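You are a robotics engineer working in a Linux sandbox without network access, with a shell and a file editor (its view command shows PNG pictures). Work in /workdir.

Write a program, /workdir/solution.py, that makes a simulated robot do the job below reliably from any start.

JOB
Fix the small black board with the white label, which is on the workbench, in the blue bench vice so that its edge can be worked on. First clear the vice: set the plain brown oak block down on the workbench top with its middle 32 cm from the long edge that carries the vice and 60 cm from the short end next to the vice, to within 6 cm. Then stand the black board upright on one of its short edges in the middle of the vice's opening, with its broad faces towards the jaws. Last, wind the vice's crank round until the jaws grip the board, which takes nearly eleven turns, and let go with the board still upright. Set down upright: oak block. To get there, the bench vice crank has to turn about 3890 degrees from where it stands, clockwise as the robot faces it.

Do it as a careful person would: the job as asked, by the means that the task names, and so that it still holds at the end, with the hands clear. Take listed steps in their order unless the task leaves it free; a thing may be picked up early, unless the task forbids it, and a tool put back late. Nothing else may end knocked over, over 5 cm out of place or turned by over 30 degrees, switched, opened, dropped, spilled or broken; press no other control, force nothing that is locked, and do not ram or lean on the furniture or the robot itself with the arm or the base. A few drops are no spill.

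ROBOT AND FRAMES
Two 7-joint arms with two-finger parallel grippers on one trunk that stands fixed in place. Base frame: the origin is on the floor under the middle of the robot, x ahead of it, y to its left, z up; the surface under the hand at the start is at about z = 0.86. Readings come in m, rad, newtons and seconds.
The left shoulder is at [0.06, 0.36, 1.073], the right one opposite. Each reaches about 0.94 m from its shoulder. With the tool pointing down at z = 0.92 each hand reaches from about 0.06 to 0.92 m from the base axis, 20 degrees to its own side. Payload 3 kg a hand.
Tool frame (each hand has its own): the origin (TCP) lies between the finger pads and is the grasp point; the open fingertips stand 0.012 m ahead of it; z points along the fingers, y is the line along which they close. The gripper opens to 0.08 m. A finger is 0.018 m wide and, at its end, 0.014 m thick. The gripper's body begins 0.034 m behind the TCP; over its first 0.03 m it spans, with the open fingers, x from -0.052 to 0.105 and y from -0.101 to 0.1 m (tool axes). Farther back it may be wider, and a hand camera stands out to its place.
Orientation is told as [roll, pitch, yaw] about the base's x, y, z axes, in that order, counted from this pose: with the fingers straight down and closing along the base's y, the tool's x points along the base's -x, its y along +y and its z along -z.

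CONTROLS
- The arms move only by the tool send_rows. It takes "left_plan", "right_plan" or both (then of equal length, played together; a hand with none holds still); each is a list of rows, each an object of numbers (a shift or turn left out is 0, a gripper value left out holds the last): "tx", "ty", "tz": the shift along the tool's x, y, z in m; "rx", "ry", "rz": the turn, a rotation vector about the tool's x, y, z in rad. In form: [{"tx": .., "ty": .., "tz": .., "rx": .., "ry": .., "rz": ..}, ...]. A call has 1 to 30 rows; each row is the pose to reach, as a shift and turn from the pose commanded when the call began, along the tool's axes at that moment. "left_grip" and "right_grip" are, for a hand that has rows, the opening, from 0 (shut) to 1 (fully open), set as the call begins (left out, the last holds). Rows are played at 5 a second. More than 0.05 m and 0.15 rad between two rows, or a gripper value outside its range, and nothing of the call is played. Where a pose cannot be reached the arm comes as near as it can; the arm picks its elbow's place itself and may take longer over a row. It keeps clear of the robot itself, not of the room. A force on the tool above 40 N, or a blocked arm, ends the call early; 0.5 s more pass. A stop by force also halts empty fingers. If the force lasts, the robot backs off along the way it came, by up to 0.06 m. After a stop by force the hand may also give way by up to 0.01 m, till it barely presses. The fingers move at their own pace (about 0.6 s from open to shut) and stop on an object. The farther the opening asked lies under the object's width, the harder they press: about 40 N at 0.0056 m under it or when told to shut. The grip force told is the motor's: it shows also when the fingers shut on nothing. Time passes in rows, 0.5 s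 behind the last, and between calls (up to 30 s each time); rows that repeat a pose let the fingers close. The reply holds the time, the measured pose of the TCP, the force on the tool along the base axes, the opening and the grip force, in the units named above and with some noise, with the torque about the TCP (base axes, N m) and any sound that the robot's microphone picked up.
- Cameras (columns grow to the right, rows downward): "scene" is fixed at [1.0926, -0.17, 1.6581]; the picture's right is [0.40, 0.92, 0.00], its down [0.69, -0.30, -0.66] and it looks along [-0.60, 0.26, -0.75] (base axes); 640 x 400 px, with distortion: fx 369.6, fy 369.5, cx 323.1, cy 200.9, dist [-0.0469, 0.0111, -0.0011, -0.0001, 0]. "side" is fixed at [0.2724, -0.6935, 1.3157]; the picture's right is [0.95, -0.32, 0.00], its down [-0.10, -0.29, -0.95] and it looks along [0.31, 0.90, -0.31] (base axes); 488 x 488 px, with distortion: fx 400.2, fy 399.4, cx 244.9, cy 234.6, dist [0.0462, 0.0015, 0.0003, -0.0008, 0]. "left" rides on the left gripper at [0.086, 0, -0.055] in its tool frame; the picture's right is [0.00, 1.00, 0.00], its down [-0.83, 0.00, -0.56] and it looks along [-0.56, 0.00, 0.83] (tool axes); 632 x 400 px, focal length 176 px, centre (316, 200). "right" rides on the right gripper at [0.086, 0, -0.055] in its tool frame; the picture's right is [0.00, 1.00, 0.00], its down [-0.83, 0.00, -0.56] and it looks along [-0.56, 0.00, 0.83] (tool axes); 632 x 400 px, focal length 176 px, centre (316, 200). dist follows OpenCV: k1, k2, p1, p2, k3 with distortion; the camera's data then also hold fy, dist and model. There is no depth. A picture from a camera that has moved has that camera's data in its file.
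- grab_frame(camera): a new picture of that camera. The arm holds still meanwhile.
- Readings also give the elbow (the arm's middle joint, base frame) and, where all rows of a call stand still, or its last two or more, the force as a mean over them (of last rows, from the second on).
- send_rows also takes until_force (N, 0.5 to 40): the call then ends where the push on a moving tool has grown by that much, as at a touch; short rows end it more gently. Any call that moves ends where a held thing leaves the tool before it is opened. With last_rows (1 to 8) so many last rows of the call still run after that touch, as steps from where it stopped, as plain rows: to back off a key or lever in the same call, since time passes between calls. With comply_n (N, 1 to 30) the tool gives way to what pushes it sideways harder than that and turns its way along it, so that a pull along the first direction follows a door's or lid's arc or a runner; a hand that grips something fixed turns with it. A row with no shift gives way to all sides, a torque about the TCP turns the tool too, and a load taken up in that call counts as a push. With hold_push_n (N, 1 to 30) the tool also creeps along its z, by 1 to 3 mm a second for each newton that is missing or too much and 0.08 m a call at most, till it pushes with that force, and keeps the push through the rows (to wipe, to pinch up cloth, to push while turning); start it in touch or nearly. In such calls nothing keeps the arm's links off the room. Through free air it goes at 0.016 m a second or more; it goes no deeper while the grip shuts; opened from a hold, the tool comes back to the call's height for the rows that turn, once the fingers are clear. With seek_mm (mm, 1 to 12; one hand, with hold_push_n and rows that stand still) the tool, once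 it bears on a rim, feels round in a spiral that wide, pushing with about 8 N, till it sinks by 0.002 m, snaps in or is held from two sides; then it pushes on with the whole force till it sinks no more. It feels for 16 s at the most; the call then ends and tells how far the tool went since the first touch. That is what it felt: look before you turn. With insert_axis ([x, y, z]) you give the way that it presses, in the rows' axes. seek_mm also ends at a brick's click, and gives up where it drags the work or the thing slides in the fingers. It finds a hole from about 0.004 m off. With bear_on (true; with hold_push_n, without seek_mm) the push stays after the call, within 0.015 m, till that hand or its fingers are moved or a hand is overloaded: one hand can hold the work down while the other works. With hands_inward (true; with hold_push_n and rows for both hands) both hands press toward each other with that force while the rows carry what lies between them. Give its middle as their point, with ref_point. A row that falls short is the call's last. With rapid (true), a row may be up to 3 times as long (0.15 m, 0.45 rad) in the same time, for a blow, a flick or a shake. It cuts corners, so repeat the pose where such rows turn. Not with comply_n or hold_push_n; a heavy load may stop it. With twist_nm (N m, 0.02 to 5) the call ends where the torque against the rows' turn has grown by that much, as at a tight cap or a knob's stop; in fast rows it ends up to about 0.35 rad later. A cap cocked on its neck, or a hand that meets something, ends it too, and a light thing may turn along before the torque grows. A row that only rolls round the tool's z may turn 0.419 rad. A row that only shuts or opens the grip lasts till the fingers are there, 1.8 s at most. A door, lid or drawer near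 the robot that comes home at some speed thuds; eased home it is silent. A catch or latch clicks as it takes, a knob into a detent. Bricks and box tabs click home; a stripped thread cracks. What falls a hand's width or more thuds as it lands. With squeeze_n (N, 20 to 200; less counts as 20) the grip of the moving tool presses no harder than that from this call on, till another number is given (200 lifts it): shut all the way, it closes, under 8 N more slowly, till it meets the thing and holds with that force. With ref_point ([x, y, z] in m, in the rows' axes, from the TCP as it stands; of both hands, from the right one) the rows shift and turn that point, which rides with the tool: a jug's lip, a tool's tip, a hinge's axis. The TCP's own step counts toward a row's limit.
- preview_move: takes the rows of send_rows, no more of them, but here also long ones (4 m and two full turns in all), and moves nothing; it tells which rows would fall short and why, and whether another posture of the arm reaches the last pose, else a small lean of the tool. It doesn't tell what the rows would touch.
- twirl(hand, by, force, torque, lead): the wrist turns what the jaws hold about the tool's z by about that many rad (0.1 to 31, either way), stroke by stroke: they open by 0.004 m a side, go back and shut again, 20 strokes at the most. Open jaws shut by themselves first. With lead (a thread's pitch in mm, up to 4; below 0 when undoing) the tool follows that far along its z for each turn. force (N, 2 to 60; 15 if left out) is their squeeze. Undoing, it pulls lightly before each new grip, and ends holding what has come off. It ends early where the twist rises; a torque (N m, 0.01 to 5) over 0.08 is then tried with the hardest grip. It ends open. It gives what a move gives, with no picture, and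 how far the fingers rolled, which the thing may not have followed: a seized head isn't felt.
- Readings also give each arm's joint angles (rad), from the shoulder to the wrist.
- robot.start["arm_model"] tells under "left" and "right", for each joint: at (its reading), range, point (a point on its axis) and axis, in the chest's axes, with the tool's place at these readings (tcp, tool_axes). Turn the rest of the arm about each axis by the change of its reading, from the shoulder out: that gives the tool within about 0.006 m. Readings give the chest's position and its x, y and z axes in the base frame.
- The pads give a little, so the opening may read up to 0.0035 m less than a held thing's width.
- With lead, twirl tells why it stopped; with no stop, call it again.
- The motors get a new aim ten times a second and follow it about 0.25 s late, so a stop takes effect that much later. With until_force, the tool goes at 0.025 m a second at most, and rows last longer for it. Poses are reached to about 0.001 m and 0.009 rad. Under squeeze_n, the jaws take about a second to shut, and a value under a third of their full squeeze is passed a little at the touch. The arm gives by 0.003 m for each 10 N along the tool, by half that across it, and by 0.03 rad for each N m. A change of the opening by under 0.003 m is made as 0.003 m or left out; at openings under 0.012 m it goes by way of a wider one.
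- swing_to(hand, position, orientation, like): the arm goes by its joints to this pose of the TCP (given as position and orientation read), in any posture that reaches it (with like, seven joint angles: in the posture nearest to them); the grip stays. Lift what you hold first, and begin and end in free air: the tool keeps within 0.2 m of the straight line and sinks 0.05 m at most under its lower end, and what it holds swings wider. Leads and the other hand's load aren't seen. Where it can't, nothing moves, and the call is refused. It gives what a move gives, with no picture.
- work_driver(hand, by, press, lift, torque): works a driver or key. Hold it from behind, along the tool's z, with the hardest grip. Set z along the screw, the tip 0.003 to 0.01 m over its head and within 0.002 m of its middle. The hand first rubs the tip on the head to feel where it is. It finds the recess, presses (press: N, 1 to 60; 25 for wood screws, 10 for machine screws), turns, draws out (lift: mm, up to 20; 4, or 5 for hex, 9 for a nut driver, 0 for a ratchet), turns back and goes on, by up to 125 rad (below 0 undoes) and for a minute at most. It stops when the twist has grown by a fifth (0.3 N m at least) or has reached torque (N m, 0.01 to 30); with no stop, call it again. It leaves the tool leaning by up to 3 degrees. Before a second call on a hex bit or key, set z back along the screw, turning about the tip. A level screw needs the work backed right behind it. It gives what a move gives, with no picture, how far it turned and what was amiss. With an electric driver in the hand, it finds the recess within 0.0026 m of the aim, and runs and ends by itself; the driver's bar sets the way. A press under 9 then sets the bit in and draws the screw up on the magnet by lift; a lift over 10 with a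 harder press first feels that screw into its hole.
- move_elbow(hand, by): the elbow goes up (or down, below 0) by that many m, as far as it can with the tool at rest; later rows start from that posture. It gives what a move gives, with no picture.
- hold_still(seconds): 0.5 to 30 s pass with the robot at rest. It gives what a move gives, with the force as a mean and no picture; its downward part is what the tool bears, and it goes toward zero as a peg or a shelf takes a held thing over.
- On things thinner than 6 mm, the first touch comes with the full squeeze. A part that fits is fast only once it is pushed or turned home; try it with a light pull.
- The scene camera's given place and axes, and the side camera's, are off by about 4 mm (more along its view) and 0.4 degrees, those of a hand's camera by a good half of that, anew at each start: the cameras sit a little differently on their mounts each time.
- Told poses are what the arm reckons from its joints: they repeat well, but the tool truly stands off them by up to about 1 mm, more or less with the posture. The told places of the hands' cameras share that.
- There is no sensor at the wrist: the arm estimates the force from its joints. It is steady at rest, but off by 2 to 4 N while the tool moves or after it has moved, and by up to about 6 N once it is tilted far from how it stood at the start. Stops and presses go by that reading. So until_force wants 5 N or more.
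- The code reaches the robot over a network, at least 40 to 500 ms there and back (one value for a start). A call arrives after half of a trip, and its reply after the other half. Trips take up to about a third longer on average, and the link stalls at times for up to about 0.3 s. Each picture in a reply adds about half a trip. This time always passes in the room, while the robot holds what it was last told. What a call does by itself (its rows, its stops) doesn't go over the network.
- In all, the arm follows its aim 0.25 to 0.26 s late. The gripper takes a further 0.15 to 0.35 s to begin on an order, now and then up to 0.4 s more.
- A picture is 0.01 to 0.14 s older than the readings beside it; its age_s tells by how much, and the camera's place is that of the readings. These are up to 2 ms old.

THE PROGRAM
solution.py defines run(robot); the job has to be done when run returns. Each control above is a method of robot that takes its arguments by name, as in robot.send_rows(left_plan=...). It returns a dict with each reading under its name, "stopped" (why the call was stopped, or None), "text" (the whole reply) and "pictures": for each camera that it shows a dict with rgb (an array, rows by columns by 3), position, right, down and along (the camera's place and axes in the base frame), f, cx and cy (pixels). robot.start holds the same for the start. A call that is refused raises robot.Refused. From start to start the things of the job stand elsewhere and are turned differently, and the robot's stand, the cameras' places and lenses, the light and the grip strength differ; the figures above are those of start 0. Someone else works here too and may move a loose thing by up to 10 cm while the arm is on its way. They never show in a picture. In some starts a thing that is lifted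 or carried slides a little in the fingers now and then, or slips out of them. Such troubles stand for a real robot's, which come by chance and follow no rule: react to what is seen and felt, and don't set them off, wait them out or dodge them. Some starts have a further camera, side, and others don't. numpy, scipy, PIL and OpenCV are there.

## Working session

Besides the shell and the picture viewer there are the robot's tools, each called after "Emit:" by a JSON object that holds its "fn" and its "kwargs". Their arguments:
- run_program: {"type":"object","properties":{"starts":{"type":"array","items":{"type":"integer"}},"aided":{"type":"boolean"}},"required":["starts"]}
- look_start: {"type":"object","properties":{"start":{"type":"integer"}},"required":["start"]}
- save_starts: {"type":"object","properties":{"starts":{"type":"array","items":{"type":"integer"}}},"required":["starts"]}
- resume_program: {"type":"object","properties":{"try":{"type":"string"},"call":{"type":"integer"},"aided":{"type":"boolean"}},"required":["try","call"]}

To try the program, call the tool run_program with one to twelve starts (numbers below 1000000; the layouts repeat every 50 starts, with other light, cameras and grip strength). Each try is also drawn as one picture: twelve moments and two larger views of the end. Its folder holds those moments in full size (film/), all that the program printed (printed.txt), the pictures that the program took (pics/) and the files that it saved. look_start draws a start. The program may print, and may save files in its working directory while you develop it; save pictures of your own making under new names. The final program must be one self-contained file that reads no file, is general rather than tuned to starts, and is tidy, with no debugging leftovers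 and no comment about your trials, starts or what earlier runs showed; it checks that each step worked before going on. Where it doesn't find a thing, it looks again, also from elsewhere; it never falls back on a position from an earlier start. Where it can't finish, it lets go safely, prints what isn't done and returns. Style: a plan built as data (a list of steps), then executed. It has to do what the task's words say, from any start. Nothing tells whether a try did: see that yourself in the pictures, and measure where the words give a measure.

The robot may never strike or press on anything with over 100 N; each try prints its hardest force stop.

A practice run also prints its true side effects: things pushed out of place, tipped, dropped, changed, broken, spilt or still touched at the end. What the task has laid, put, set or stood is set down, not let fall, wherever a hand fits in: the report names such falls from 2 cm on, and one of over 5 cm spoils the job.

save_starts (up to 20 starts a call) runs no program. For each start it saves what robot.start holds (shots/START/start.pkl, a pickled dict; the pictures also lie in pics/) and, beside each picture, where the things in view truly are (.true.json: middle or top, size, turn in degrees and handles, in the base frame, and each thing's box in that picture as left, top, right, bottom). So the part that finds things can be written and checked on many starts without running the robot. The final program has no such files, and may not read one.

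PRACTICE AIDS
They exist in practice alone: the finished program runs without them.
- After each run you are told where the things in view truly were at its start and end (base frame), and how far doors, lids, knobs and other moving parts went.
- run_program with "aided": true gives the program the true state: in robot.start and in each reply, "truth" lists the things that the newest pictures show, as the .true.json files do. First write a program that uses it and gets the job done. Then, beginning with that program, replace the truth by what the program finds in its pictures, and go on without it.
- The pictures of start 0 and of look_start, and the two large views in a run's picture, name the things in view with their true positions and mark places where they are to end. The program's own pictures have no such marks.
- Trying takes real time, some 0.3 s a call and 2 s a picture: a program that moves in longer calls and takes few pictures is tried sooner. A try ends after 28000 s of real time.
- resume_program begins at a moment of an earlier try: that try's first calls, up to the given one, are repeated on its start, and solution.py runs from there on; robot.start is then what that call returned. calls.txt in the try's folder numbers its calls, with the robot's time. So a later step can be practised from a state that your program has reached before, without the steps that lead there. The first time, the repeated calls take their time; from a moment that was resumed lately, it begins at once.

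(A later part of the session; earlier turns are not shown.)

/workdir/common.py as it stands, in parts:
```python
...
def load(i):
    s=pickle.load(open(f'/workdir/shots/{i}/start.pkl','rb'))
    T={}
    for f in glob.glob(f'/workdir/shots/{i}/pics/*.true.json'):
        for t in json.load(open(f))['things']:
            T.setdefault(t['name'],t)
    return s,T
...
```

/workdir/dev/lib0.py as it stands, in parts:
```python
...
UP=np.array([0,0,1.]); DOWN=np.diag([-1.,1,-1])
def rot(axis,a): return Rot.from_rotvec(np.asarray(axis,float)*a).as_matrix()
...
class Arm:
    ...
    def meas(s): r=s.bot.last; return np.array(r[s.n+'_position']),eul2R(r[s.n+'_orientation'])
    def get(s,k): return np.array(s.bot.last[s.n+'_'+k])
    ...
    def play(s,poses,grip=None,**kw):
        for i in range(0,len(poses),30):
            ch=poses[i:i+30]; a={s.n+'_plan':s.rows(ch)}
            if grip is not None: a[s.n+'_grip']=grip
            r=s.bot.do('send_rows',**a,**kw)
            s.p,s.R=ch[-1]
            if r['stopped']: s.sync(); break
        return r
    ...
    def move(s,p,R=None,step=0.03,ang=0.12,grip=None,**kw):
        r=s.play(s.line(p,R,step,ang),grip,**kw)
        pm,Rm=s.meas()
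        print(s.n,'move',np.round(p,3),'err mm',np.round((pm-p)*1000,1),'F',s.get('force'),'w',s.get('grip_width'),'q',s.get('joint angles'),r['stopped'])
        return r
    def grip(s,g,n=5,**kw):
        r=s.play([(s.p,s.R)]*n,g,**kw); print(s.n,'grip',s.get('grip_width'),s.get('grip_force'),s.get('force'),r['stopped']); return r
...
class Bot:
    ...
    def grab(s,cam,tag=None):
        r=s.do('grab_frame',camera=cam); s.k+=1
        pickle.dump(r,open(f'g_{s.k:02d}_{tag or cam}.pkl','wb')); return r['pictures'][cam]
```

```bash
cd /workdir; ls runs/003_start2 runs/003_start2/* | head -80; head -50 runs/003_start2/printed.txt | cut -c1-300; cat runs/003_start2/calls.txt | cut -c1-150 | head -30
```

```text
runs/003_start2/calls.txt
runs/003_start2/film.png
runs/003_start2/g_01_left.pkl
runs/003_start2/g_02_left.pkl
runs/003_start2/g_03_right.pkl
runs/003_start2/g_04_right.pkl
runs/003_start2/g_05_right.pkl
runs/003_start2/g_06_right.pkl
runs/003_start2/g_07_right.pkl
runs/003_start2/g_08_right.pkl
runs/003_start2/g_09_right.pkl
runs/003_start2/g_10_right.pkl
runs/003_start2/g_11_scene.pkl
runs/003_start2/g_12_right.pkl
runs/003_start2/g_13_right.pkl
runs/003_start2/g_14_right.pkl
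runs/003_start2/g_15_right.pkl
runs/003_start2/g_16_right.pkl
runs/003_start2/g_17_right.pkl
runs/003_start2/g_18_right.pkl
runs/003_start2/g_19_right.pkl
runs/003_start2/printed.txt
runs/003_start2/solution.py

runs/003_start2:
calls.txt
film
film.png
g_01_left.pkl
g_02_left.pkl
g_03_right.pkl
g_04_right.pkl
g_05_right.pkl
g_06_right.pkl
g_07_right.pkl
g_08_right.pkl
g_09_right.pkl
g_10_right.pkl
g_11_scene.pkl
g_12_right.pkl
g_13_right.pkl
g_14_right.pkl
g_15_right.pkl
g_16_right.pkl
g_17_right.pkl
g_18_right.pkl
g_19_right.pkl
pics
printed.txt
solution.py

runs/003_start2/film:
00_0s.png
01_7s.png
02_12s.png
03_20s.png
04_26s.png
05_32s.png
06_32s.png
07_38s.png
08_42s.png
09_47s.png
10_53s.png
11_56s.png

runs/003_start2/pics:
000_left.json
000_left.png
000_right.json
000_right.png
000_scene.json
000_scene.png
000_side.json
000_side.png
002_left.json
002_left.png
004_left.json
004_left.png
008_right.json
008_right.png
dict_keys(['stopped', 'text', 'clock', 'left_position', 'left_orientation', 'left_force', 'left_ft_torque', 'left_grip_width', 'left_grip_force', 'left_joint angles', 'left_elbow', 'right_position', 'right_orientation', 'right_force', 'right_ft_torque', 'right_grip_width', 'right_grip_force', 'right
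[{'name': 'oak block for the vice', 'centre': [0.59, 0.22, 1.01], 'size': [0.1, 0.045, 0.06], 'yaw': 0.0, 'tilt': 0, 'foot_top_z': [0.98, 1.04]}, {'name': 'assembly bench', 'centre': [0.82, -0.65, 0.43], 'size': [0.64, 2.1, 0.86], 'yaw': 0.0, 'tilt': 0, 'foot_top_z': [0.0, 0.86]}, {'name': 'finish s
left move [0.59 0.22 1.16] err mm [ 0.2 -0.7  0.5] F [-2.9  2.3 -0.4] w 0.0799 q [ 0.124 -0.042  0.134  1.887  0.005  1.299  0.257] None
clock: 2.0
left_position: [0.5902, 0.2193, 1.1605]
left_orientation: [0.002, 0.0, 0.002]
left_force: [-2.9, 2.3, -0.4]
left_ft_torque: [-0.33, -0.4, 0.02]
left_grip_width: 0.0799
left_grip_force: 0.0
left_joint angles: [0.124, -0.042, 0.134, 1.887, 0.005, 1.299, 0.257]
left_elbow: [0.1262, 0.3411, 1.392]
right_position: [0.5928, -0.094, 1.2466]
right_orientation: [0.0, 0.0, 0.0]
right_force: [-0.9, -0.5, 0.3]
right_ft_torque: [0.1, -0.11, 0.11]
right_grip_width: 0.0799
right_grip_force: 0.0
right_joint angles: [0.372, 0.131, 0.099, 1.454, -0.014, 1.559, 0.471]
right_elbow: [0.171, -0.3082, 1.376]
left joints allow a turn about the tool's z of: [3.84, -1.745]
chest position: [-0.0003, 0.0001, 1.0731]
chest axes: [[1.0, -0.0001, 0.0002], [0.0001, 1.0, -0.0002], [-0.0002, 0.0002, 1.0]] dict_keys([])
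left move [0.49 0.22 1.14] err mm [ 0.2 -0.4  0.1] F [-0.9  1.4 -0.2] w 0.0799 q [ 0.148 -0.335  0.148  2.246  0.052  1.225  0.272] None
left move [0.35 0.65 1.25] err mm [ 0.5  0.1 -0.3] F [-0.2  0.9 -1. ] w 0.0799 q [-0.136 -0.532 -0.482  2.066 -0.234  1.557 -0.555] None
right move [0.59 0.22 1.16] err mm [-0.6  0.1 -0.1] F [ 0.3 -0.2  0.5] w 0.0799 q [ 0.81   0.648  0.162  1.007 -0.471  1.253  1.025] None
right move [0.59 0.22 1.02] err mm [-0.2  0.   0.2] F [-0.5  0.5  0.7] w 0.0799 q [ 0.798  0.675  0.131  1.307 -0.525  0.942  1.155] None
right grip 0.0449 30.2 [-0.1  0.9  0.5] None
right move [0.59 0.22 1.08] err mm [-0.1 -0.2 -0.1] F [ 0.5  1.  -1.6] w 0.0449 q [ 0.799  0.637  0.143  1.22  -0.492  1.058  1.1  ] None
right move [ 0.82 -0.2   1.08] err mm [-0.1  0.2  0.5] F [-0.7 -0.3  0.3] w 0.0449 q [ 0.154  0.51   0.086  1.47  -0.197  0.744  0.335] None
right move [ 0.82 -0.2   0.92] err mm [-0.3 -0.   0.4] F [-1.1  0.2 -0.1] w 0.0449 q [ 0.182  0.702  0.031  1.58  -0.251  0.442  0.408] None
right move [ 0.82 -0.2   0.89] err mm [0.5 0.2 9.7] F [-1.1 -0.3 -0.3] w 0.0449 q [ 0.188  0.738  0.023  1.574 -0.257  0.412  0.417] stopped in row 8 (right hand): the force on the tool changed by as much as was asked; the commanded pose now lies on the row's line, as far along as the tool got
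clock: 24.2
left_position: [0.3506, 0.6498, 1.2499]
left_orientation: [0.0, 0.0, 0.002]
left_force: [-1.1, 0.0, -1.3]
left_ft_torque: [-0.15, -0.21, 0.14]
left_grip_width: 0.0799
left_grip_force: 0.1
left_joint angles: [-0.136, -0.534, -0.48, 2.068, -0.236, 1.555, -0.553]
left_elbow: [-0.042, 0.3839, 1.3821]
right_position: [0.8205, -0.1998, 0.8997]
right_orientation: [0.0, -0.438, -0.001]
right_force: [-1.1, -0.3, -0.3]
right_ft_torque: [0.16, -0.22, 0.1]
right_grip_width: 0.0449
right_grip_force: 30.1
right_joint angles: [0.188, 0.738, 0.023, 1.574, -0.257, 0.412, 0.417]
right_elbow: [0.328, -0.3071, 1.2509]
right joints allow a turn about the tool's z of: [2.269, -4.538]
1 2.0 s send_rows
2 2.0 s grab_frame
3 3.6 s send_rows
4 3.6 s grab_frame
5 7.4 s send_rows
6 10.3 s send_rows
7 10.4 s grab_frame
8 12.4 s send_rows
9 14.8 s send_rows
10 14.8 s grab_frame
11 16.4 s send_rows
12 20.2 s send_rows
13 21.9 s send_rows
14 24.2 s send_rows
15 26.1 s send_rows
16 28.3 s send_rows
17 28.3 s grab_frame
18 32.1 s send_rows
19 32.1 s grab_frame
20 33.7 s send_rows
21 33.8 s grab_frame
22 35.2 s send_rows
23 35.2 s grab_frame
24 37.6 s send_rows
25 37.6 s grab_frame
26 41.6 s send_rows
27 41.7 s grab_frame
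28 41.8 s grab_frame
29 43.5 s send_rows
30 43.6 s grab_frame
```

View /workdir/runs/003_start2/film.png

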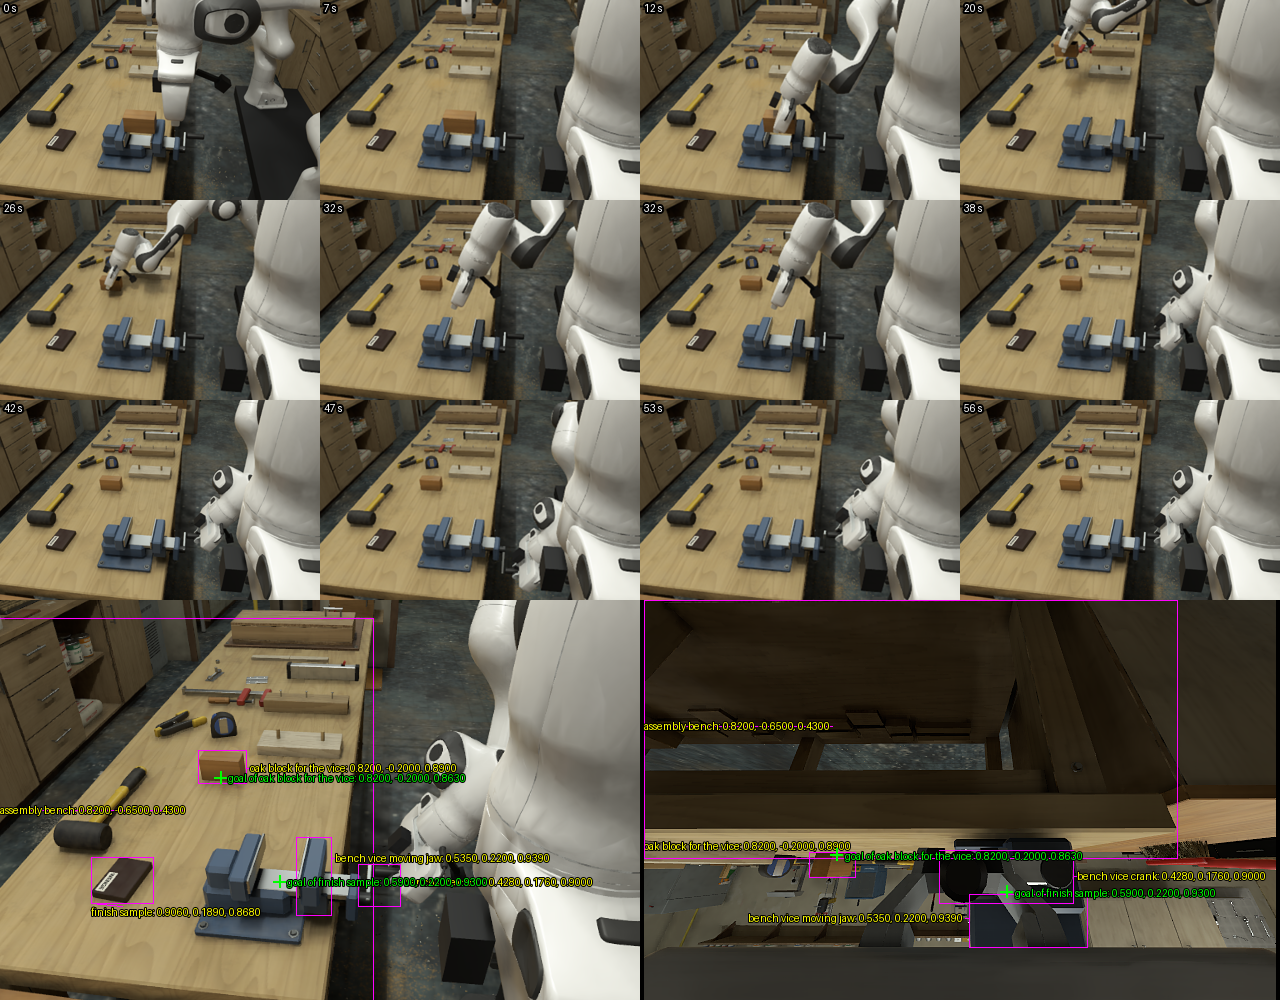

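```bash
cd /workdir; cat >> common.py <<'E'
def sheet(ims,cols,path,scale=1):
    h=max(i.shape[0] for i in ims); w=max(i.shape[1] for i in ims)
    ims=[cv2.copyMakeBorder(i,0,h-i.shape[0],0,w-i.shape[1],0) for i in ims]
    while len(ims)%cols: ims.append(ims[0]*0)
    im=np.vstack([np.hstack(ims[r*cols:r*cols+cols]) for r in range(len(ims)//cols)])
    cv2.imwrite(path,cv2.resize(im,None,fx=scale,fy=scale,interpolation=cv2.INTER_CUBIC if scale>1 else cv2.INTER_AREA))
def gpics(run):
    out=[]
    for f in sorted(glob.glob(f'/workdir/runs/{run}*/g_*.pkl')):
        r=pickle.load(open(f,'rb')); out.append((f,r,list(r['pictures'].values())[0]))
    return out
def bgr(p): return np.ascontiguousarray(p['rgb'][:,:,::-1])
E
python3 -c "
from common import *
G=gpics('003')
sheet([bgr(g[2]) for g in G[:9]],3,'v/z.png')
sheet([(255*(bgr(g[2])[170:370,216:416]/255)**0.5).astype(np.uint8) for g in [G[8],G[9]]+G[11:]],5,'v/z2.png',1.8)
"
```

```text
(no output)
```

View /workdir/v/z.png

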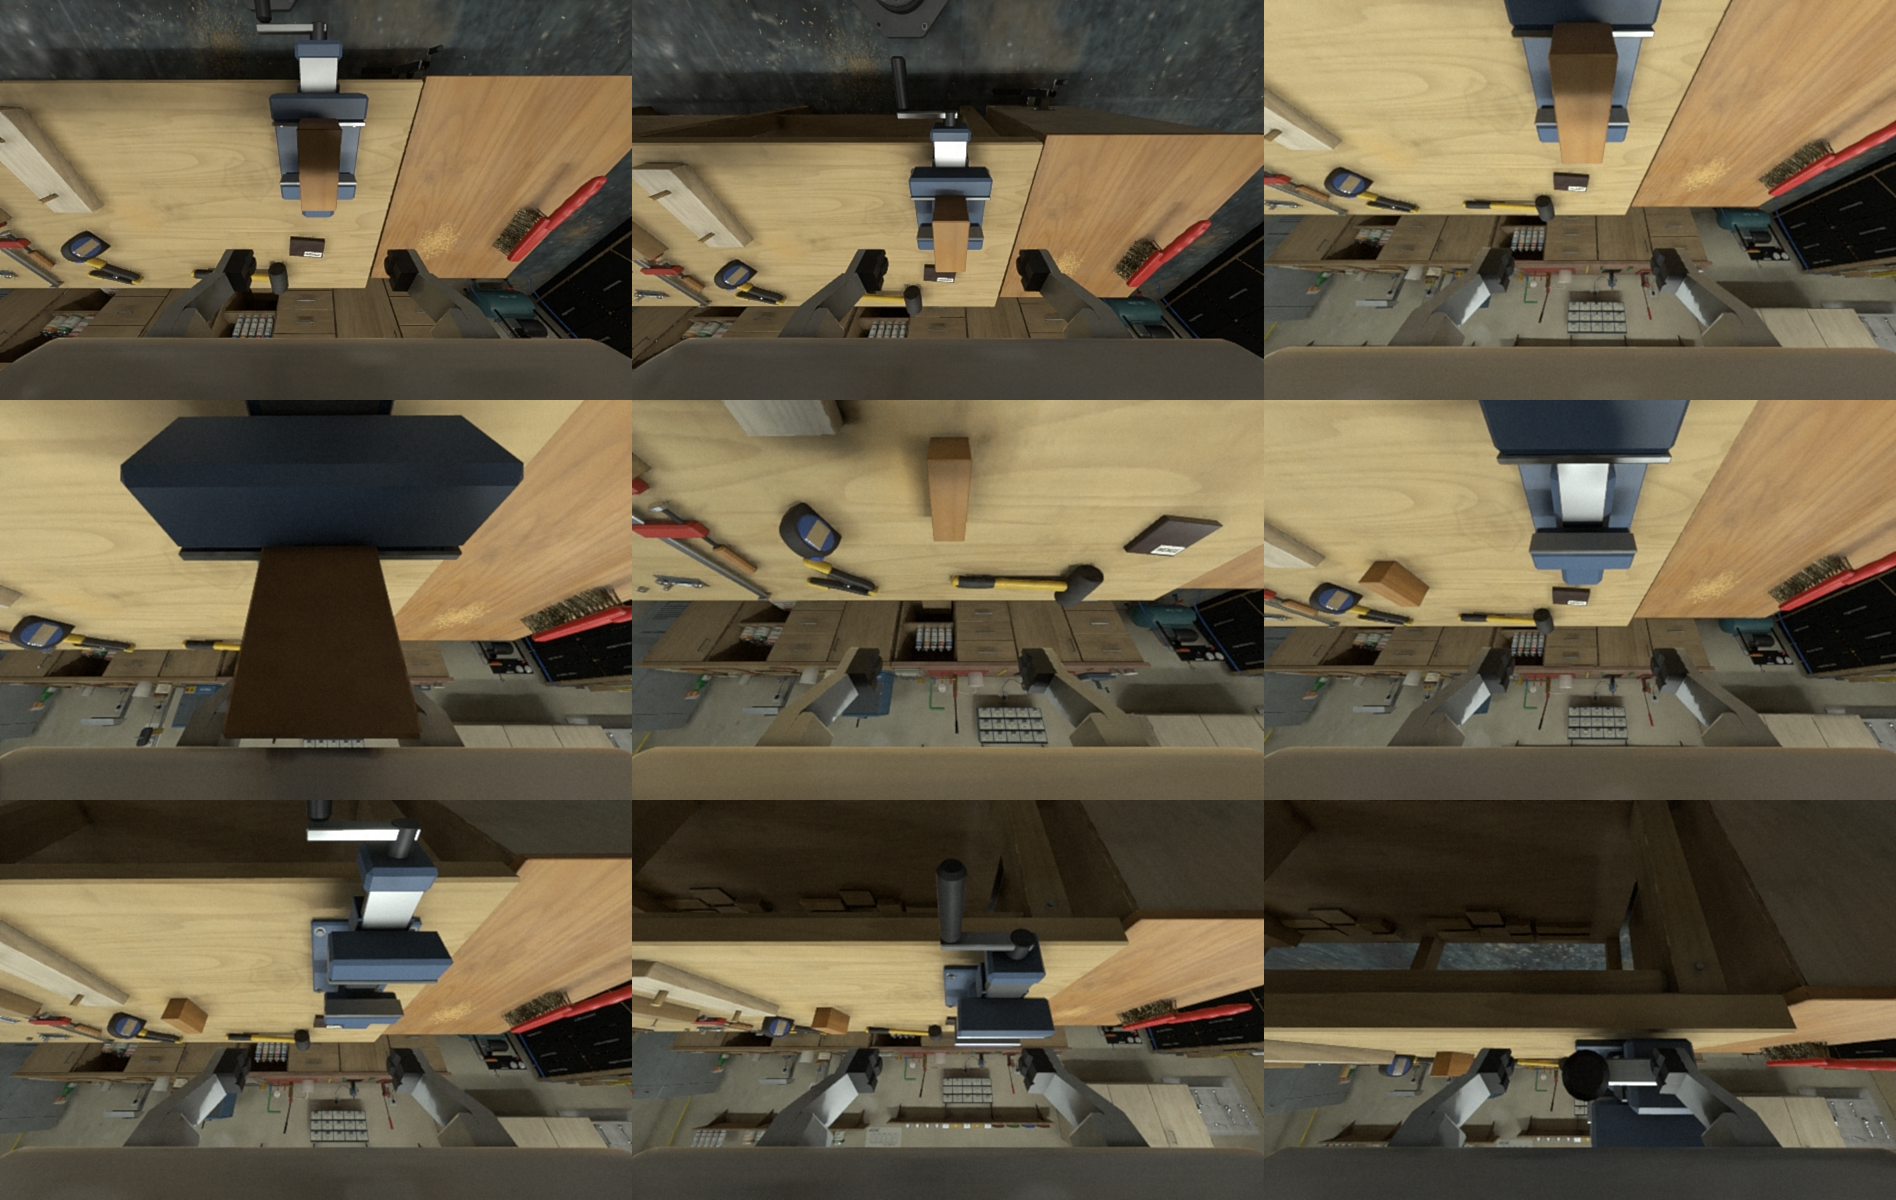

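View /workdir/v/z2.png

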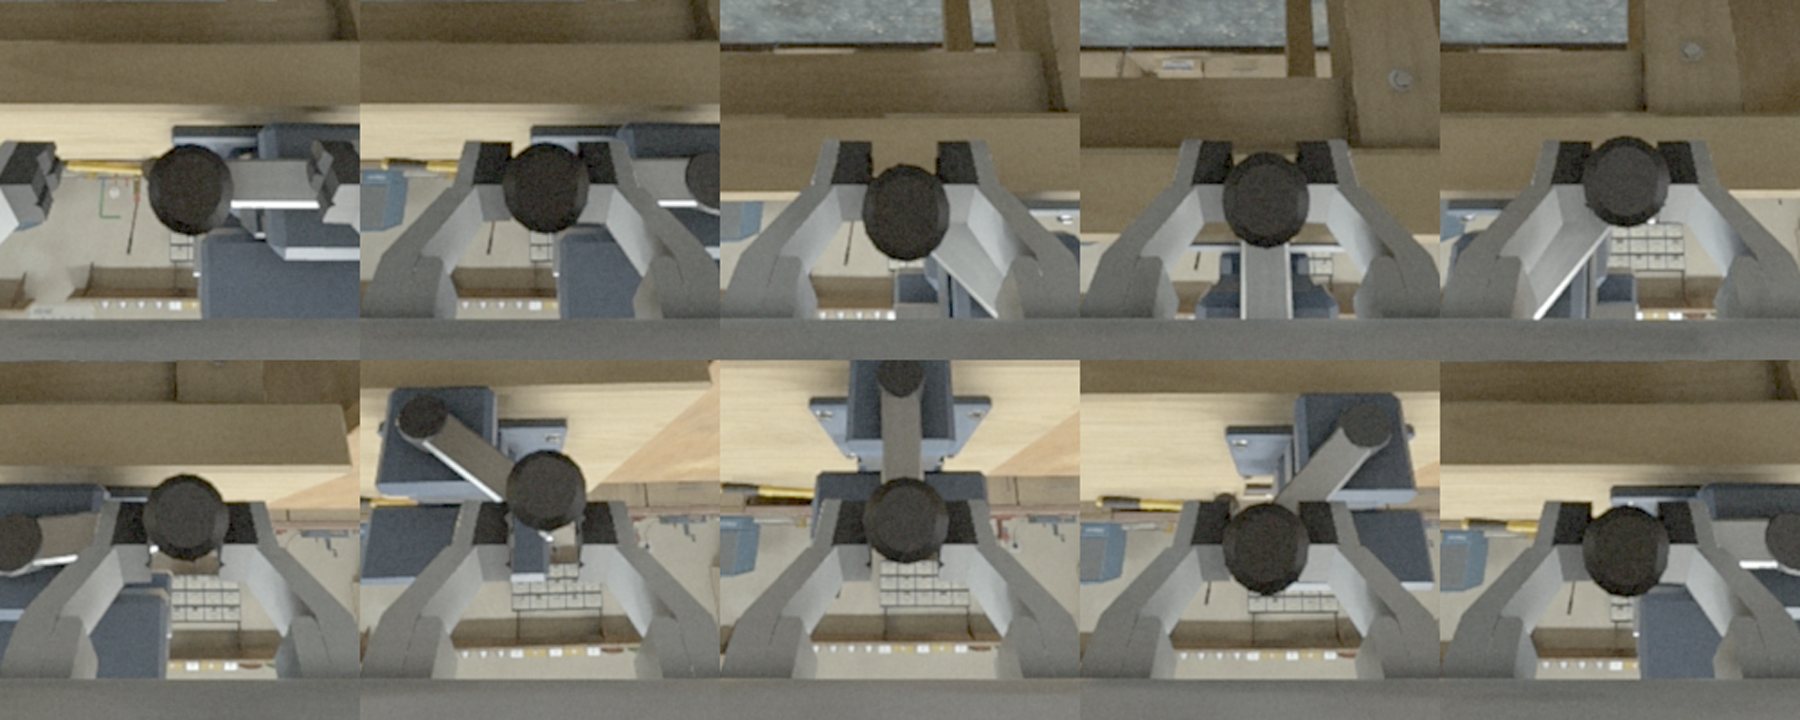

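```bash
cd /workdir; cat > dev/e2.py <<'E'
def run(robot):
    b=Bot(robot); L,R=b.L,b.Rr
    v=b.truth['vice throat']; a=np.radians(v['yaw']); V=rot(UP,a); o=np.array(v['top'])*[1,1,0]+[0,0,0.86]
    W=lambda x,y,z:o+V@[x,y,z]
    T=lambda tilt,yaw=0:V@rot(UP,np.radians(yaw))@rot([0,1,0],-np.radians(tilt))@DOWN
    def brd(cam):
        b.grab(cam); t=b.truth['finish sample']; print('BOARD',t); return np.array(t['centre']),t['yaw']
    L.move([0.35,0.65,1.25],DOWN)
    R.move(W(0,0,0.30),T(25)); R.move(W(0,0,0.16),T(25),step=0.02); R.grip(0.0)
    R.move(W(0,0,0.22),step=0.015); R.move(W(0.23,-0.42,0.22)); R.move(W(0.23,-0.42,0.06)); 
    r=R.move(W(0.23,-0.42,0.03),step=0.004,until_force=6)
    R.grip(1.0); R.move(W(0.2,-0.42,0.25)); R.move([0.45,-0.45,1.2],DOWN)
    L.move(W(0.15,0,0.28),T(0)); c,yaw=brd('left')
    # drag with fingertips on top
    L.move(c+[-0.03,0,0.15],T(30,-6),grip=0.55)
    L.move(c+[0,0,0.04],step=0.02); c,yaw=brd('left')
    L.move(c+[0,0,0.005],step=0.004,until_force=6)
    p0=L.p.copy()
    r=L.move(p0+[-0.06,-0.08,0],T(30,-6),step=0.01,hold_push_n=8,insert_axis=[float(x) for x in L.R.T@-UP]); print(r['text']); c,yaw=brd('left')
    r=L.move(L.p+[-0.06,-0.08,0],T(20,-50),step=0.01,ang=0.06,hold_push_n=8,insert_axis=[float(x) for x in L.R.T@-UP]); print(r['text']); c,yaw=brd('left')
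    L.move(L.p+[0,0,0.12]); c,yaw=brd('left')
E
cat dev/lib0.py dev/e2.py > solution.py
```

```text
(no output)
```

Emit:
{"fn": "run_program", "kwargs": {"starts": [2], "aided": true}}

```text
start 2: the program ran to its end; ended at 47 s after 23 calls; force stops 0; side effects: none; picture: runs/004_start2/film.png
truly, at the start (base frame, m): oak block for the vice middle [0.59, 0.22, 1.01], turned 0.0 degrees; assembly bench middle [0.82, -0.65, 0.43], turned 0.0 degrees; finish sample middle [0.906, 0.189, 0.868], turned 84.0 degrees; vice throat top [0.59, 0.22, 0.93], turned 0.0 degrees; bench vice crank middle [0.428, 0.176, 0.9], turned to 0.0 degrees (shut 0.0, open 4680.0); bench vice moving jaw middle [0.529, 0.22, 0.939], slid to 0.0 (shut 0.0, open 0.078); drawer side with dowels first dowel middle [0.59, -0.36, 0.901], slid to 0.0 (shut 0.0, open 0.016)
truly, at the end (base frame, m): oak block for the vice middle [0.821, -0.2, 0.89], turned 0.0 degrees; assembly bench middle [0.82, -0.65, 0.43], turned 0.0 degrees; finish sample middle [0.815, 0.07, 0.868], turned 47.0 degrees; vice throat top [0.59, 0.22, 0.93], turned 0.0 degrees; bench vice crank middle [0.428, 0.176, 0.9], turned to 0.0 degrees (shut 0.0, open 4680.0); rubber mallet middle [1.03, -0.035, 0.889], turned 90.0 degrees; bench vice moving jaw middle [0.529, 0.22, 0.939], slid to 0.0 (shut 0.0, open 0.078); drawer side with dowels first dowel middle [0.59, -0.36, 0.901], slid to 0.0 (shut 0.0, open 0.016); drawer side with dowels middle [0.65, -0.36, 0.875], turned 0.0 degrees; drawer side with dowels second dowel middle [0.71, -0.36, 0.901], slid to 0.0 (shut 0.0, open 0.016); batten with started nails middle [0.67, -0.615, 0.88], turned 0.0 degrees
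truly, parts that move: bench vice crank turns from 0 (shut) to 4680 (open) degrees: 0 at the start, 0 to 0 on the way, 0 at the end; bench vice moving jaw slides from 0 (shut) to 78 (open) mm: 0 at the start, 0 to 0 on the way, 0 at the end; drawer side with dowels first dowel slides from 0 (shut) to 16 (open) mm: 0 at the start, 0 to 0 on the way, 0 at the end; drawer side with dowels second dowel slides from 0 (shut) to 16 (open) mm: 0 at the start, 0 to 0 on the way, 0 at the end; first bar clamp spindle slides from 0 (shut) to 20 (open) mm: 0 at the start, 0 to 0 on the way, 0 at the end; batten with started nails first nail slides from 0 (shut) to 20 (open) mm: 0 at the start, 0 to 0 on the way, 0 at the end
eft_orientation: [-0.002, -0.531, -0.102]
left_force: [-1.4, 2.6, 1.5]
left_ft_torque: [-0.22, 0.0, -0.12]
left_grip_width: 0.0439
left_grip_force: 0.1
left_joint angles: [0.304, 0.949, -0.056, 1.262, -0.11, 0.41, 0.269]
left_elbow: [0.3521, 0.273, 1.1899]
right_position: [0.451, -0.4522, 1.2]
right_orientation: [0.0, -0.002, 0.007]
right_force: [-0.3, -0.2, 0.9]
right_ft_torque: [-0.08, -0.1, 0.02]
right_grip_width: 0.0799
right_grip_force: 0.1
right_joint angles: [-0.07, -0.504, -0.127, 2.238, -0.063, 1.403, -0.18]
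right_elbow: [-0.0221, -0.3649, 1.389]
left joints allow a turn about the tool's z of: [4.363, -2.269]
the left forearm leant on something, up to 14 N
chest position: [-0.0001, -0.0002, 1.0731]
chest axes: [[1.0, 0.0, 0.0], [0.0, 1.0, 0.0001], [0.0, -0.0001, 1.0]]
stops so far: 1
stopped in row 8 (left hand): the arm was blocked (forearm on something outside); the commanded pose is now the measured one
BOARD {'name': 'finish sample', 'centre': [0.873, 0.144, 0.868], 'size': [0.1, 0.07, 0.016], 'yaw': 84.0, 'tilt': 0, 'foot_top_z': [0.86, 0.876]}
left move [0.813 0.063 0.891] err mm [ 1.2  0.7 -0.8] F [0.3 2.1 7.5] w 0.0439 q [ 0.112  0.937  0.344  1.251 -0.126  0.686 -0.508] None
clock: 45.1
left_position: [0.8144, 0.064, 0.8906]
left_orientation: [0.0, -0.352, -0.873]
left_force: [0.3, 2.1, 7.5]
left_ft_torque: [-0.42, -0.03, -0.03]
left_grip_width: 0.0439
left_grip_force: 0.0
left_joint angles: [0.112, 0.937, 0.344, 1.251, -0.126, 0.686, -0.508]
left_elbow: [0.3561, 0.2991, 1.198]
right_position: [0.4509, -0.452, 1.2001]
right_orientation: [0.0, -0.002, 0.007]
right_force: [-1.0, 0.2, 0.5]
right_ft_torque: [0.04, -0.03, 0.06]
right_grip_width: 0.0799
right_grip_force: 0.0
right_joint angles: [-0.07, -0.504, -0.127, 2.238, -0.063, 1.403, -0.18]
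right_elbow: [-0.0208, -0.3649, 1.3893]
left joints allow a turn about the tool's z of: [3.491, -2.967]
the left forearm leant on something, up to 5 N
chest position: [-0.0003, -0.0001, 1.0731]
chest axes: [[1.0, 0.0, 0.0002], [0.0, 1.0, 0.0], [-0.0002, 0.0, 1.0]]
stops so far: 1
BOARD {'name': 'finish sample', 'centre': [0.815, 0.07, 0.868], 'size': [0.1, 0.07, 0.016], 'yaw': 47.0, 'tilt': 0, 'foot_top_z': [0.86, 0.876]}
left move [0.813 0.063 1.011] err mm [ 0.5  0.6 -6.9] F [-3.1  1.7 -0.2] w 0.0439 q [ 0.105  0.792  0.363  1.203 -0.101  0.878 -0.494] None
BOARD {'name': 'finish sample', 'centre': [0.815, 0.07, 0.868], 'size': [0.1, 0.07, 0.016], 'yaw': 47.0, 'tilt': 0, 'foot_top_z': [0.86, 0.876]}
```

```bash
cd /workdir; d=$(ls -d runs/* | tail -1); grep -v -E '^(left_|right_|chest|clock)' $d/printed.txt | cut -c1-330 | tail -24
```

```text
right move [ 0.82 -0.2   0.92] err mm [-0.2  0.1  0.1] F [-0.6 -0.1 -2.3] w 0.0449 q [ 0.183  0.702  0.031  1.578 -0.253  0.449  0.408] None
right move [ 0.82 -0.2   0.89] err mm [ 0.3  0.6 10.1] F [-0.4 -0.1  0.6] w 0.0449 q [ 0.19   0.737  0.023  1.574 -0.257  0.414  0.419] stopped in row 8 (right hand): the force on the tool changed by as much as was asked; the commanded pose now lies on the row's line, as far along as the tool got
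right grip 0.0799 0.0 [0.1 0.2 0.9] None
right move [ 0.79 -0.2   1.11] err mm [ 0.4 -1.4  0.2] F [-0.4  0.   0.3] w 0.0799 q [ 0.168  0.389  0.073  1.576 -0.183  0.757  0.337] None
right move [ 0.45 -0.45  1.2 ] err mm [ 0.5 -2.7 -0.3] F [-0.1  0.1  0.6] w 0.0799 q [-0.072 -0.508 -0.129  2.243 -0.063  1.4   -0.182] None
left move [0.74 0.22 1.14] err mm [0.3 1.8 1.5] F [-0.9  2.2  0.6] w 0.0799 q [ 0.194  0.461  0.007  1.248 -0.002  1.433  0.202] None
BOARD {'name': 'finish sample', 'centre': [0.906, 0.189, 0.868], 'size': [0.1, 0.07, 0.016], 'yaw': 84.0, 'tilt': 0, 'foot_top_z': [0.86, 0.876]}
left move [0.876 0.189 1.018] err mm [ 1.1  1.1 -0.2] F [-2.3  1.4 -0.5] w 0.0439 q [ 0.218  0.744 -0.01   1.286 -0.089  0.593  0.168] None
left move [0.906 0.189 0.908] err mm [ 1.   0.5 -0.1] F [-1.9  1.2 -0.8] w 0.0439 q [ 0.211  1.019 -0.014  1.086 -0.086  0.518  0.166] None
BOARD {'name': 'finish sample', 'centre': [0.906, 0.189, 0.868], 'size': [0.1, 0.07, 0.016], 'yaw': 84.0, 'tilt': 0, 'foot_top_z': [0.86, 0.876]}
left move [0.906 0.189 0.873] err mm [ 1.2  0.3 18.4] F [-1.9  1.4 -0.1] w 0.0439 q [ 0.209  1.051 -0.014  1.073 -0.086  0.499  0.168] stopped in row 7 (left hand): the force on the tool changed by as much as was asked; the commanded pose now lies on the row's line, as far along as the tool got
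left move [0.847 0.109 0.891] err mm [26. 34.  0.] F [-1.4  2.6  1.5] w 0.0439 q [ 0.304  0.949 -0.056  1.262 -0.11   0.41   0.269] stopped in row 8 (left hand): the arm was blocked (forearm on something outside); the commanded pose is now the measured one
left joints allow a turn about the tool's z of: [4.363, -2.269]
the left forearm leant on something, up to 14 N
stops so far: 1
stopped in row 8 (left hand): the arm was blocked (forearm on something outside); the commanded pose is now the measured one
BOARD {'name': 'finish sample', 'centre': [0.873, 0.144, 0.868], 'size': [0.1, 0.07, 0.016], 'yaw': 84.0, 'tilt': 0, 'foot_top_z': [0.86, 0.876]}
left move [0.813 0.063 0.891] err mm [ 1.2  0.7 -0.8] F [0.3 2.1 7.5] w 0.0439 q [ 0.112  0.937  0.344  1.251 -0.126  0.686 -0.508] None
left joints allow a turn about the tool's z of: [3.491, -2.967]
the left forearm leant on something, up to 5 N
stops so far: 1
BOARD {'name': 'finish sample', 'centre': [0.815, 0.07, 0.868], 'size': [0.1, 0.07, 0.016], 'yaw': 47.0, 'tilt': 0, 'foot_top_z': [0.86, 0.876]}
left move [0.813 0.063 1.011] err mm [ 0.5  0.6 -6.9] F [-3.1  1.7 -0.2] w 0.0439 q [ 0.105  0.792  0.363  1.203 -0.101  0.878 -0.494] None
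BOARD {'name': 'finish sample', 'centre': [0.815, 0.07, 0.868], 'size': [0.1, 0.07, 0.016], 'yaw': 47.0, 'tilt': 0, 'foot_top_z': [0.86, 0.876]}
```

```bash
cd /workdir; cat > dev/e3.py <<'E'
def run(robot):
    b=Bot(robot); L,R=b.L,b.Rr
    print('arm_model' in robot.start)
    v=b.truth['vice throat']; a=np.radians(v['yaw']); V=rot(UP,a); o=np.array(v['top'])*[1,1,0]+[0,0,0.86]
    W=lambda x,y,z:o+V@[x,y,z]
    T=lambda tilt,yaw=0:V@rot(UP,np.radians(yaw))@rot([0,1,0],-np.radians(tilt))@DOWN
    def brd(cam):
        b.grab(cam); t=b.truth['finish sample']; print('BOARD',t); return np.array(t['centre']),t['yaw']
    c,yaw=brd('left'); u=rot(UP,np.radians(yaw))[:,0]; th=42
    g=c-0.035*u; g[2]=0.86+0.016
    L.move(g+[-0.03,0,0.16],T(0,yaw-180),grip=1.0)
    L.move(g+[0,0,0.10],T(-th,yaw-180)); brd('left')
    L.move(g+[0,0,0.03]); brd('left')
    L.move(g-[0,0,0.005],step=0.004,until_force=6); L.move(L.p+[0,0,0.001]); g=L.p.copy()
    L.grip(0.0); brd('left')
    L.move(L.p+[0,0,0.03],step=0.015); brd('left')
    L.move(L.p+[-0.08,-0.03,0.12],T(0,yaw-180),ang=0.1); 
    L.move(W(0.05,-0.16,0.24),T(20,0),ang=0.1); brd('left')
    dz=g[2]-0.868
    L.move(W(-dz,0,0.24),T(90-th,0),ang=0.1); brd('left')
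    L.move(W(-dz,0,0.17),step=0.015); brd('left')
    L.move(W(-dz,0,0.15),step=0.003,until_force=6); brd('left'); b.grab('scene')
    L.grip(1.0); brd('left')
    L.move(L.p+[-0.03,0,0.05],step=0.01); L.move(W(-0.02,0,0.28),T(0)); brd('left')
    L.move([0.35,0.70,1.25],DOWN)
    def C(ph,roll):
        return W(-0.19,-0.07*np.cos(ph),0.04-0.07*np.sin(ph)),rot(V[:,0],roll)@T(40)
    R.move(W(-0.2,-0.07,0.2),T(40)); p,Q=C(0,0); R.move(p,Q,step=0.02)
    ph=0; r0=np.radians(80); n=14; S=np.radians(90)
    for k in range(8):
        R.move(*C(ph,r0-S))
        R.grip(0.0,n=1,squeeze_n=200)
        R.play([C(ph+S*i/n,r0-S+S*i/n) for i in range(1,n+1)]); ph+=S
        print('STROKE',round(np.degrees(ph)),V.T@R.get('force'),V.T@R.get('ft_torque'),np.round((R.meas()[0]-R.p)*1000,1),R.get('grip_width'),R.get('grip_force'),R.get('joint angles'),b.truth['bench vice crank']['now'],b.last['stopped'])
        R.grip(0.45,n=1)
    brd('scene'); print(b.truth['bench vice crank'])
E
cat dev/lib0.py dev/e3.py > solution.py
```

```text
(no output)
```

Emit:
{"fn": "resume_program", "kwargs": {"try": "004_start2", "call": 23, "aided": true}}

```text
start 2: the program crashed; ended at 151 s after 57 calls; force stops 2, the hardest at 57 N; side effects: none; picture: runs/005_start2/film.png
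truly, at the start (base frame, m): oak block for the vice middle [0.59, 0.22, 1.01], turned 0.0 degrees; assembly bench middle [0.82, -0.65, 0.43], turned 0.0 degrees; finish sample middle [0.906, 0.189, 0.868], turned 84.0 degrees; vice throat top [0.59, 0.22, 0.93], turned 0.0 degrees; bench vice crank middle [0.428, 0.176, 0.9], turned to 0.0 degrees (shut 0.0, open 4680.0); bench vice moving jaw middle [0.529, 0.22, 0.939], slid to 0.0 (shut 0.0, open 0.078); drawer side with dowels first dowel middle [0.59, -0.36, 0.901], slid to 0.0 (shut 0.0, open 0.016)
truly, at the end (base frame, m): oak block for the vice middle [0.821, -0.2, 0.89], turned 0.0 degrees; assembly bench middle [0.82, -0.65, 0.43], turned 0.0 degrees; finish sample middle [0.59, 0.22, 0.98], turned 94.0 degrees; vice throat top [0.59, 0.22, 0.93], turned 0.0 degrees; bench vice crank middle [0.428, 0.264, 0.902], turned to 182.5 degrees (shut 0.0, open 4680.0); bench vice moving jaw middle [0.532, 0.22, 0.939], slid to 0.003 (shut 0.0, open 0.078)
truly, parts that move: bench vice crank turns from 0 (shut) to 4680 (open) degrees: 0 at the start, 0 to 187.1 on the way, 182.5 at the end; bench vice moving jaw slides from 0 (shut) to 78 (open) mm: 0 at the start, 0 to 3.1 on the way, 3 at the end; drawer side with dowels first dowel slides from 0 (shut) to 16 (open) mm: 0 at the start, 0 to 0 on the way, 0 at the end; drawer side with dowels second dowel slides from 0 (shut) to 16 (open) mm: 0 at the start, 0 to 0 on the way, 0 at the end; first bar clamp spindle slides from 0 (shut) to 20 (open) mm: 0 at the start, 0 to 0 on the way, 0 at the end; batten with started nails first nail slides from 0 (shut) to 20 (open) mm: 0 at the start, 0 to 0 on the way, 0 at the end
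 23.1 [0.2 0.4 1.2] None
STROKE 270 [-0.6  0.   1.2] [ 0.32 -0.19  0.08] [-0.6 27.3 -4.2] 0.0 23.5 [-1.129 -0.915  2.086  2.161 -0.054 -0.572  2.077] 97.1 None
right grip 0.036 0.1 [-0.7 -0.1  1. ] None
right move [0.4  0.22 0.97] err mm [-0.1 27.  -4.4] F [-0.5 -0.3 -0.5] w 0.036 q [-1.306 -0.901  2.311  1.414 -0.239  1.229  1.073] None
right grip 0.0 23.4 [-0.7  0.3 -0.4] None
STROKE 360 [-0.5  1.4  1.3] [ 0.19 -0.15  0.02] [-2.1 12.8 41.4] 0.0 23.7 [-1.134e+00 -7.210e-01  2.138e+00  2.402e+00  2.000e-03 -5.720e-01
  1.738e+00] 97.1 None
right grip 0.036 0.0 [0.7 0.4 0.4] None
right move [0.4  0.15 0.9 ] err mm [-0.8 12.5 41. ] F [-0.7  0.5  0.2] w 0.036 q [-1.141 -0.876  2.18   1.707 -0.271  1.183  0.998] None
right grip 0.0 23.1 [-0.1  0.5 -0.2] None
STROKE 450 [0.7 0.1 1.3] [ 0.17 -0.21  0.2 ] [ -1.6 -39.   13.8] 0.0 23.4 [-0.824 -1.412  1.97   1.993  2.67   0.333 -0.23 ] 97.1 None
right grip 0.036 0.0 [0.8 0.1 1.3] None
right move [0.4  0.22 0.83] err mm [ -2.7 -37.9  24. ] F [-5.4 -5.  23.5] w 0.034 q [-0.993 -1.435  1.888  1.609  0.407  1.147  0.707] None
right grip 0.0 23.1 [-2.9  2.2  3.1] None
STROKE 540 [-1.4 -3.5 -0.8] [ 0.35 -0.43  0.12] [ -0.7 -13.4 -37.7] 0.0 23.9 [-1.618 -0.899  2.85   1.841  0.808 -0.545  0.862] 177.1 None
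right grip 0.0313 0.1 [-12.7 -29.    0.8] None
right move [0.4  0.29 0.9 ] err mm [ -4.2 -24.7 -43. ] F [-4.5 -7.4 -0.1] w 0.035 q [-1.515 -0.909  2.704  1.936  0.621 -0.529  1.1  ] stopped in row 2 (right hand): the force on the tool passed its limit at 57 N (the readings are from after the stop); the commanded pose is now the measured one
right grip 0.0 23.5 [-0.6  0.4  0.9] None
Traceback (most recent call last):
  File "solution.py", line 109, in run
    R.play([C(ph+S*i/n,r0-S+S*i/n) for i in range(1,n+1)]); ph+=S
    ~~~~~~^^^^^^^^^^^^^^^^^^^^^^^^^^^^^^^^^^^^^^^^^^^^^^^^
  File "solution.py", line 48, in play
    r=s.bot.do('send_rows',**a,**kw)
  File "solution.py", line 73, in do
    r=getattr(s.robot,name)(**kw); s.last.update(r); s.note(r); return r
Refused: row 1 steps farther than a row can; nothing moved
```

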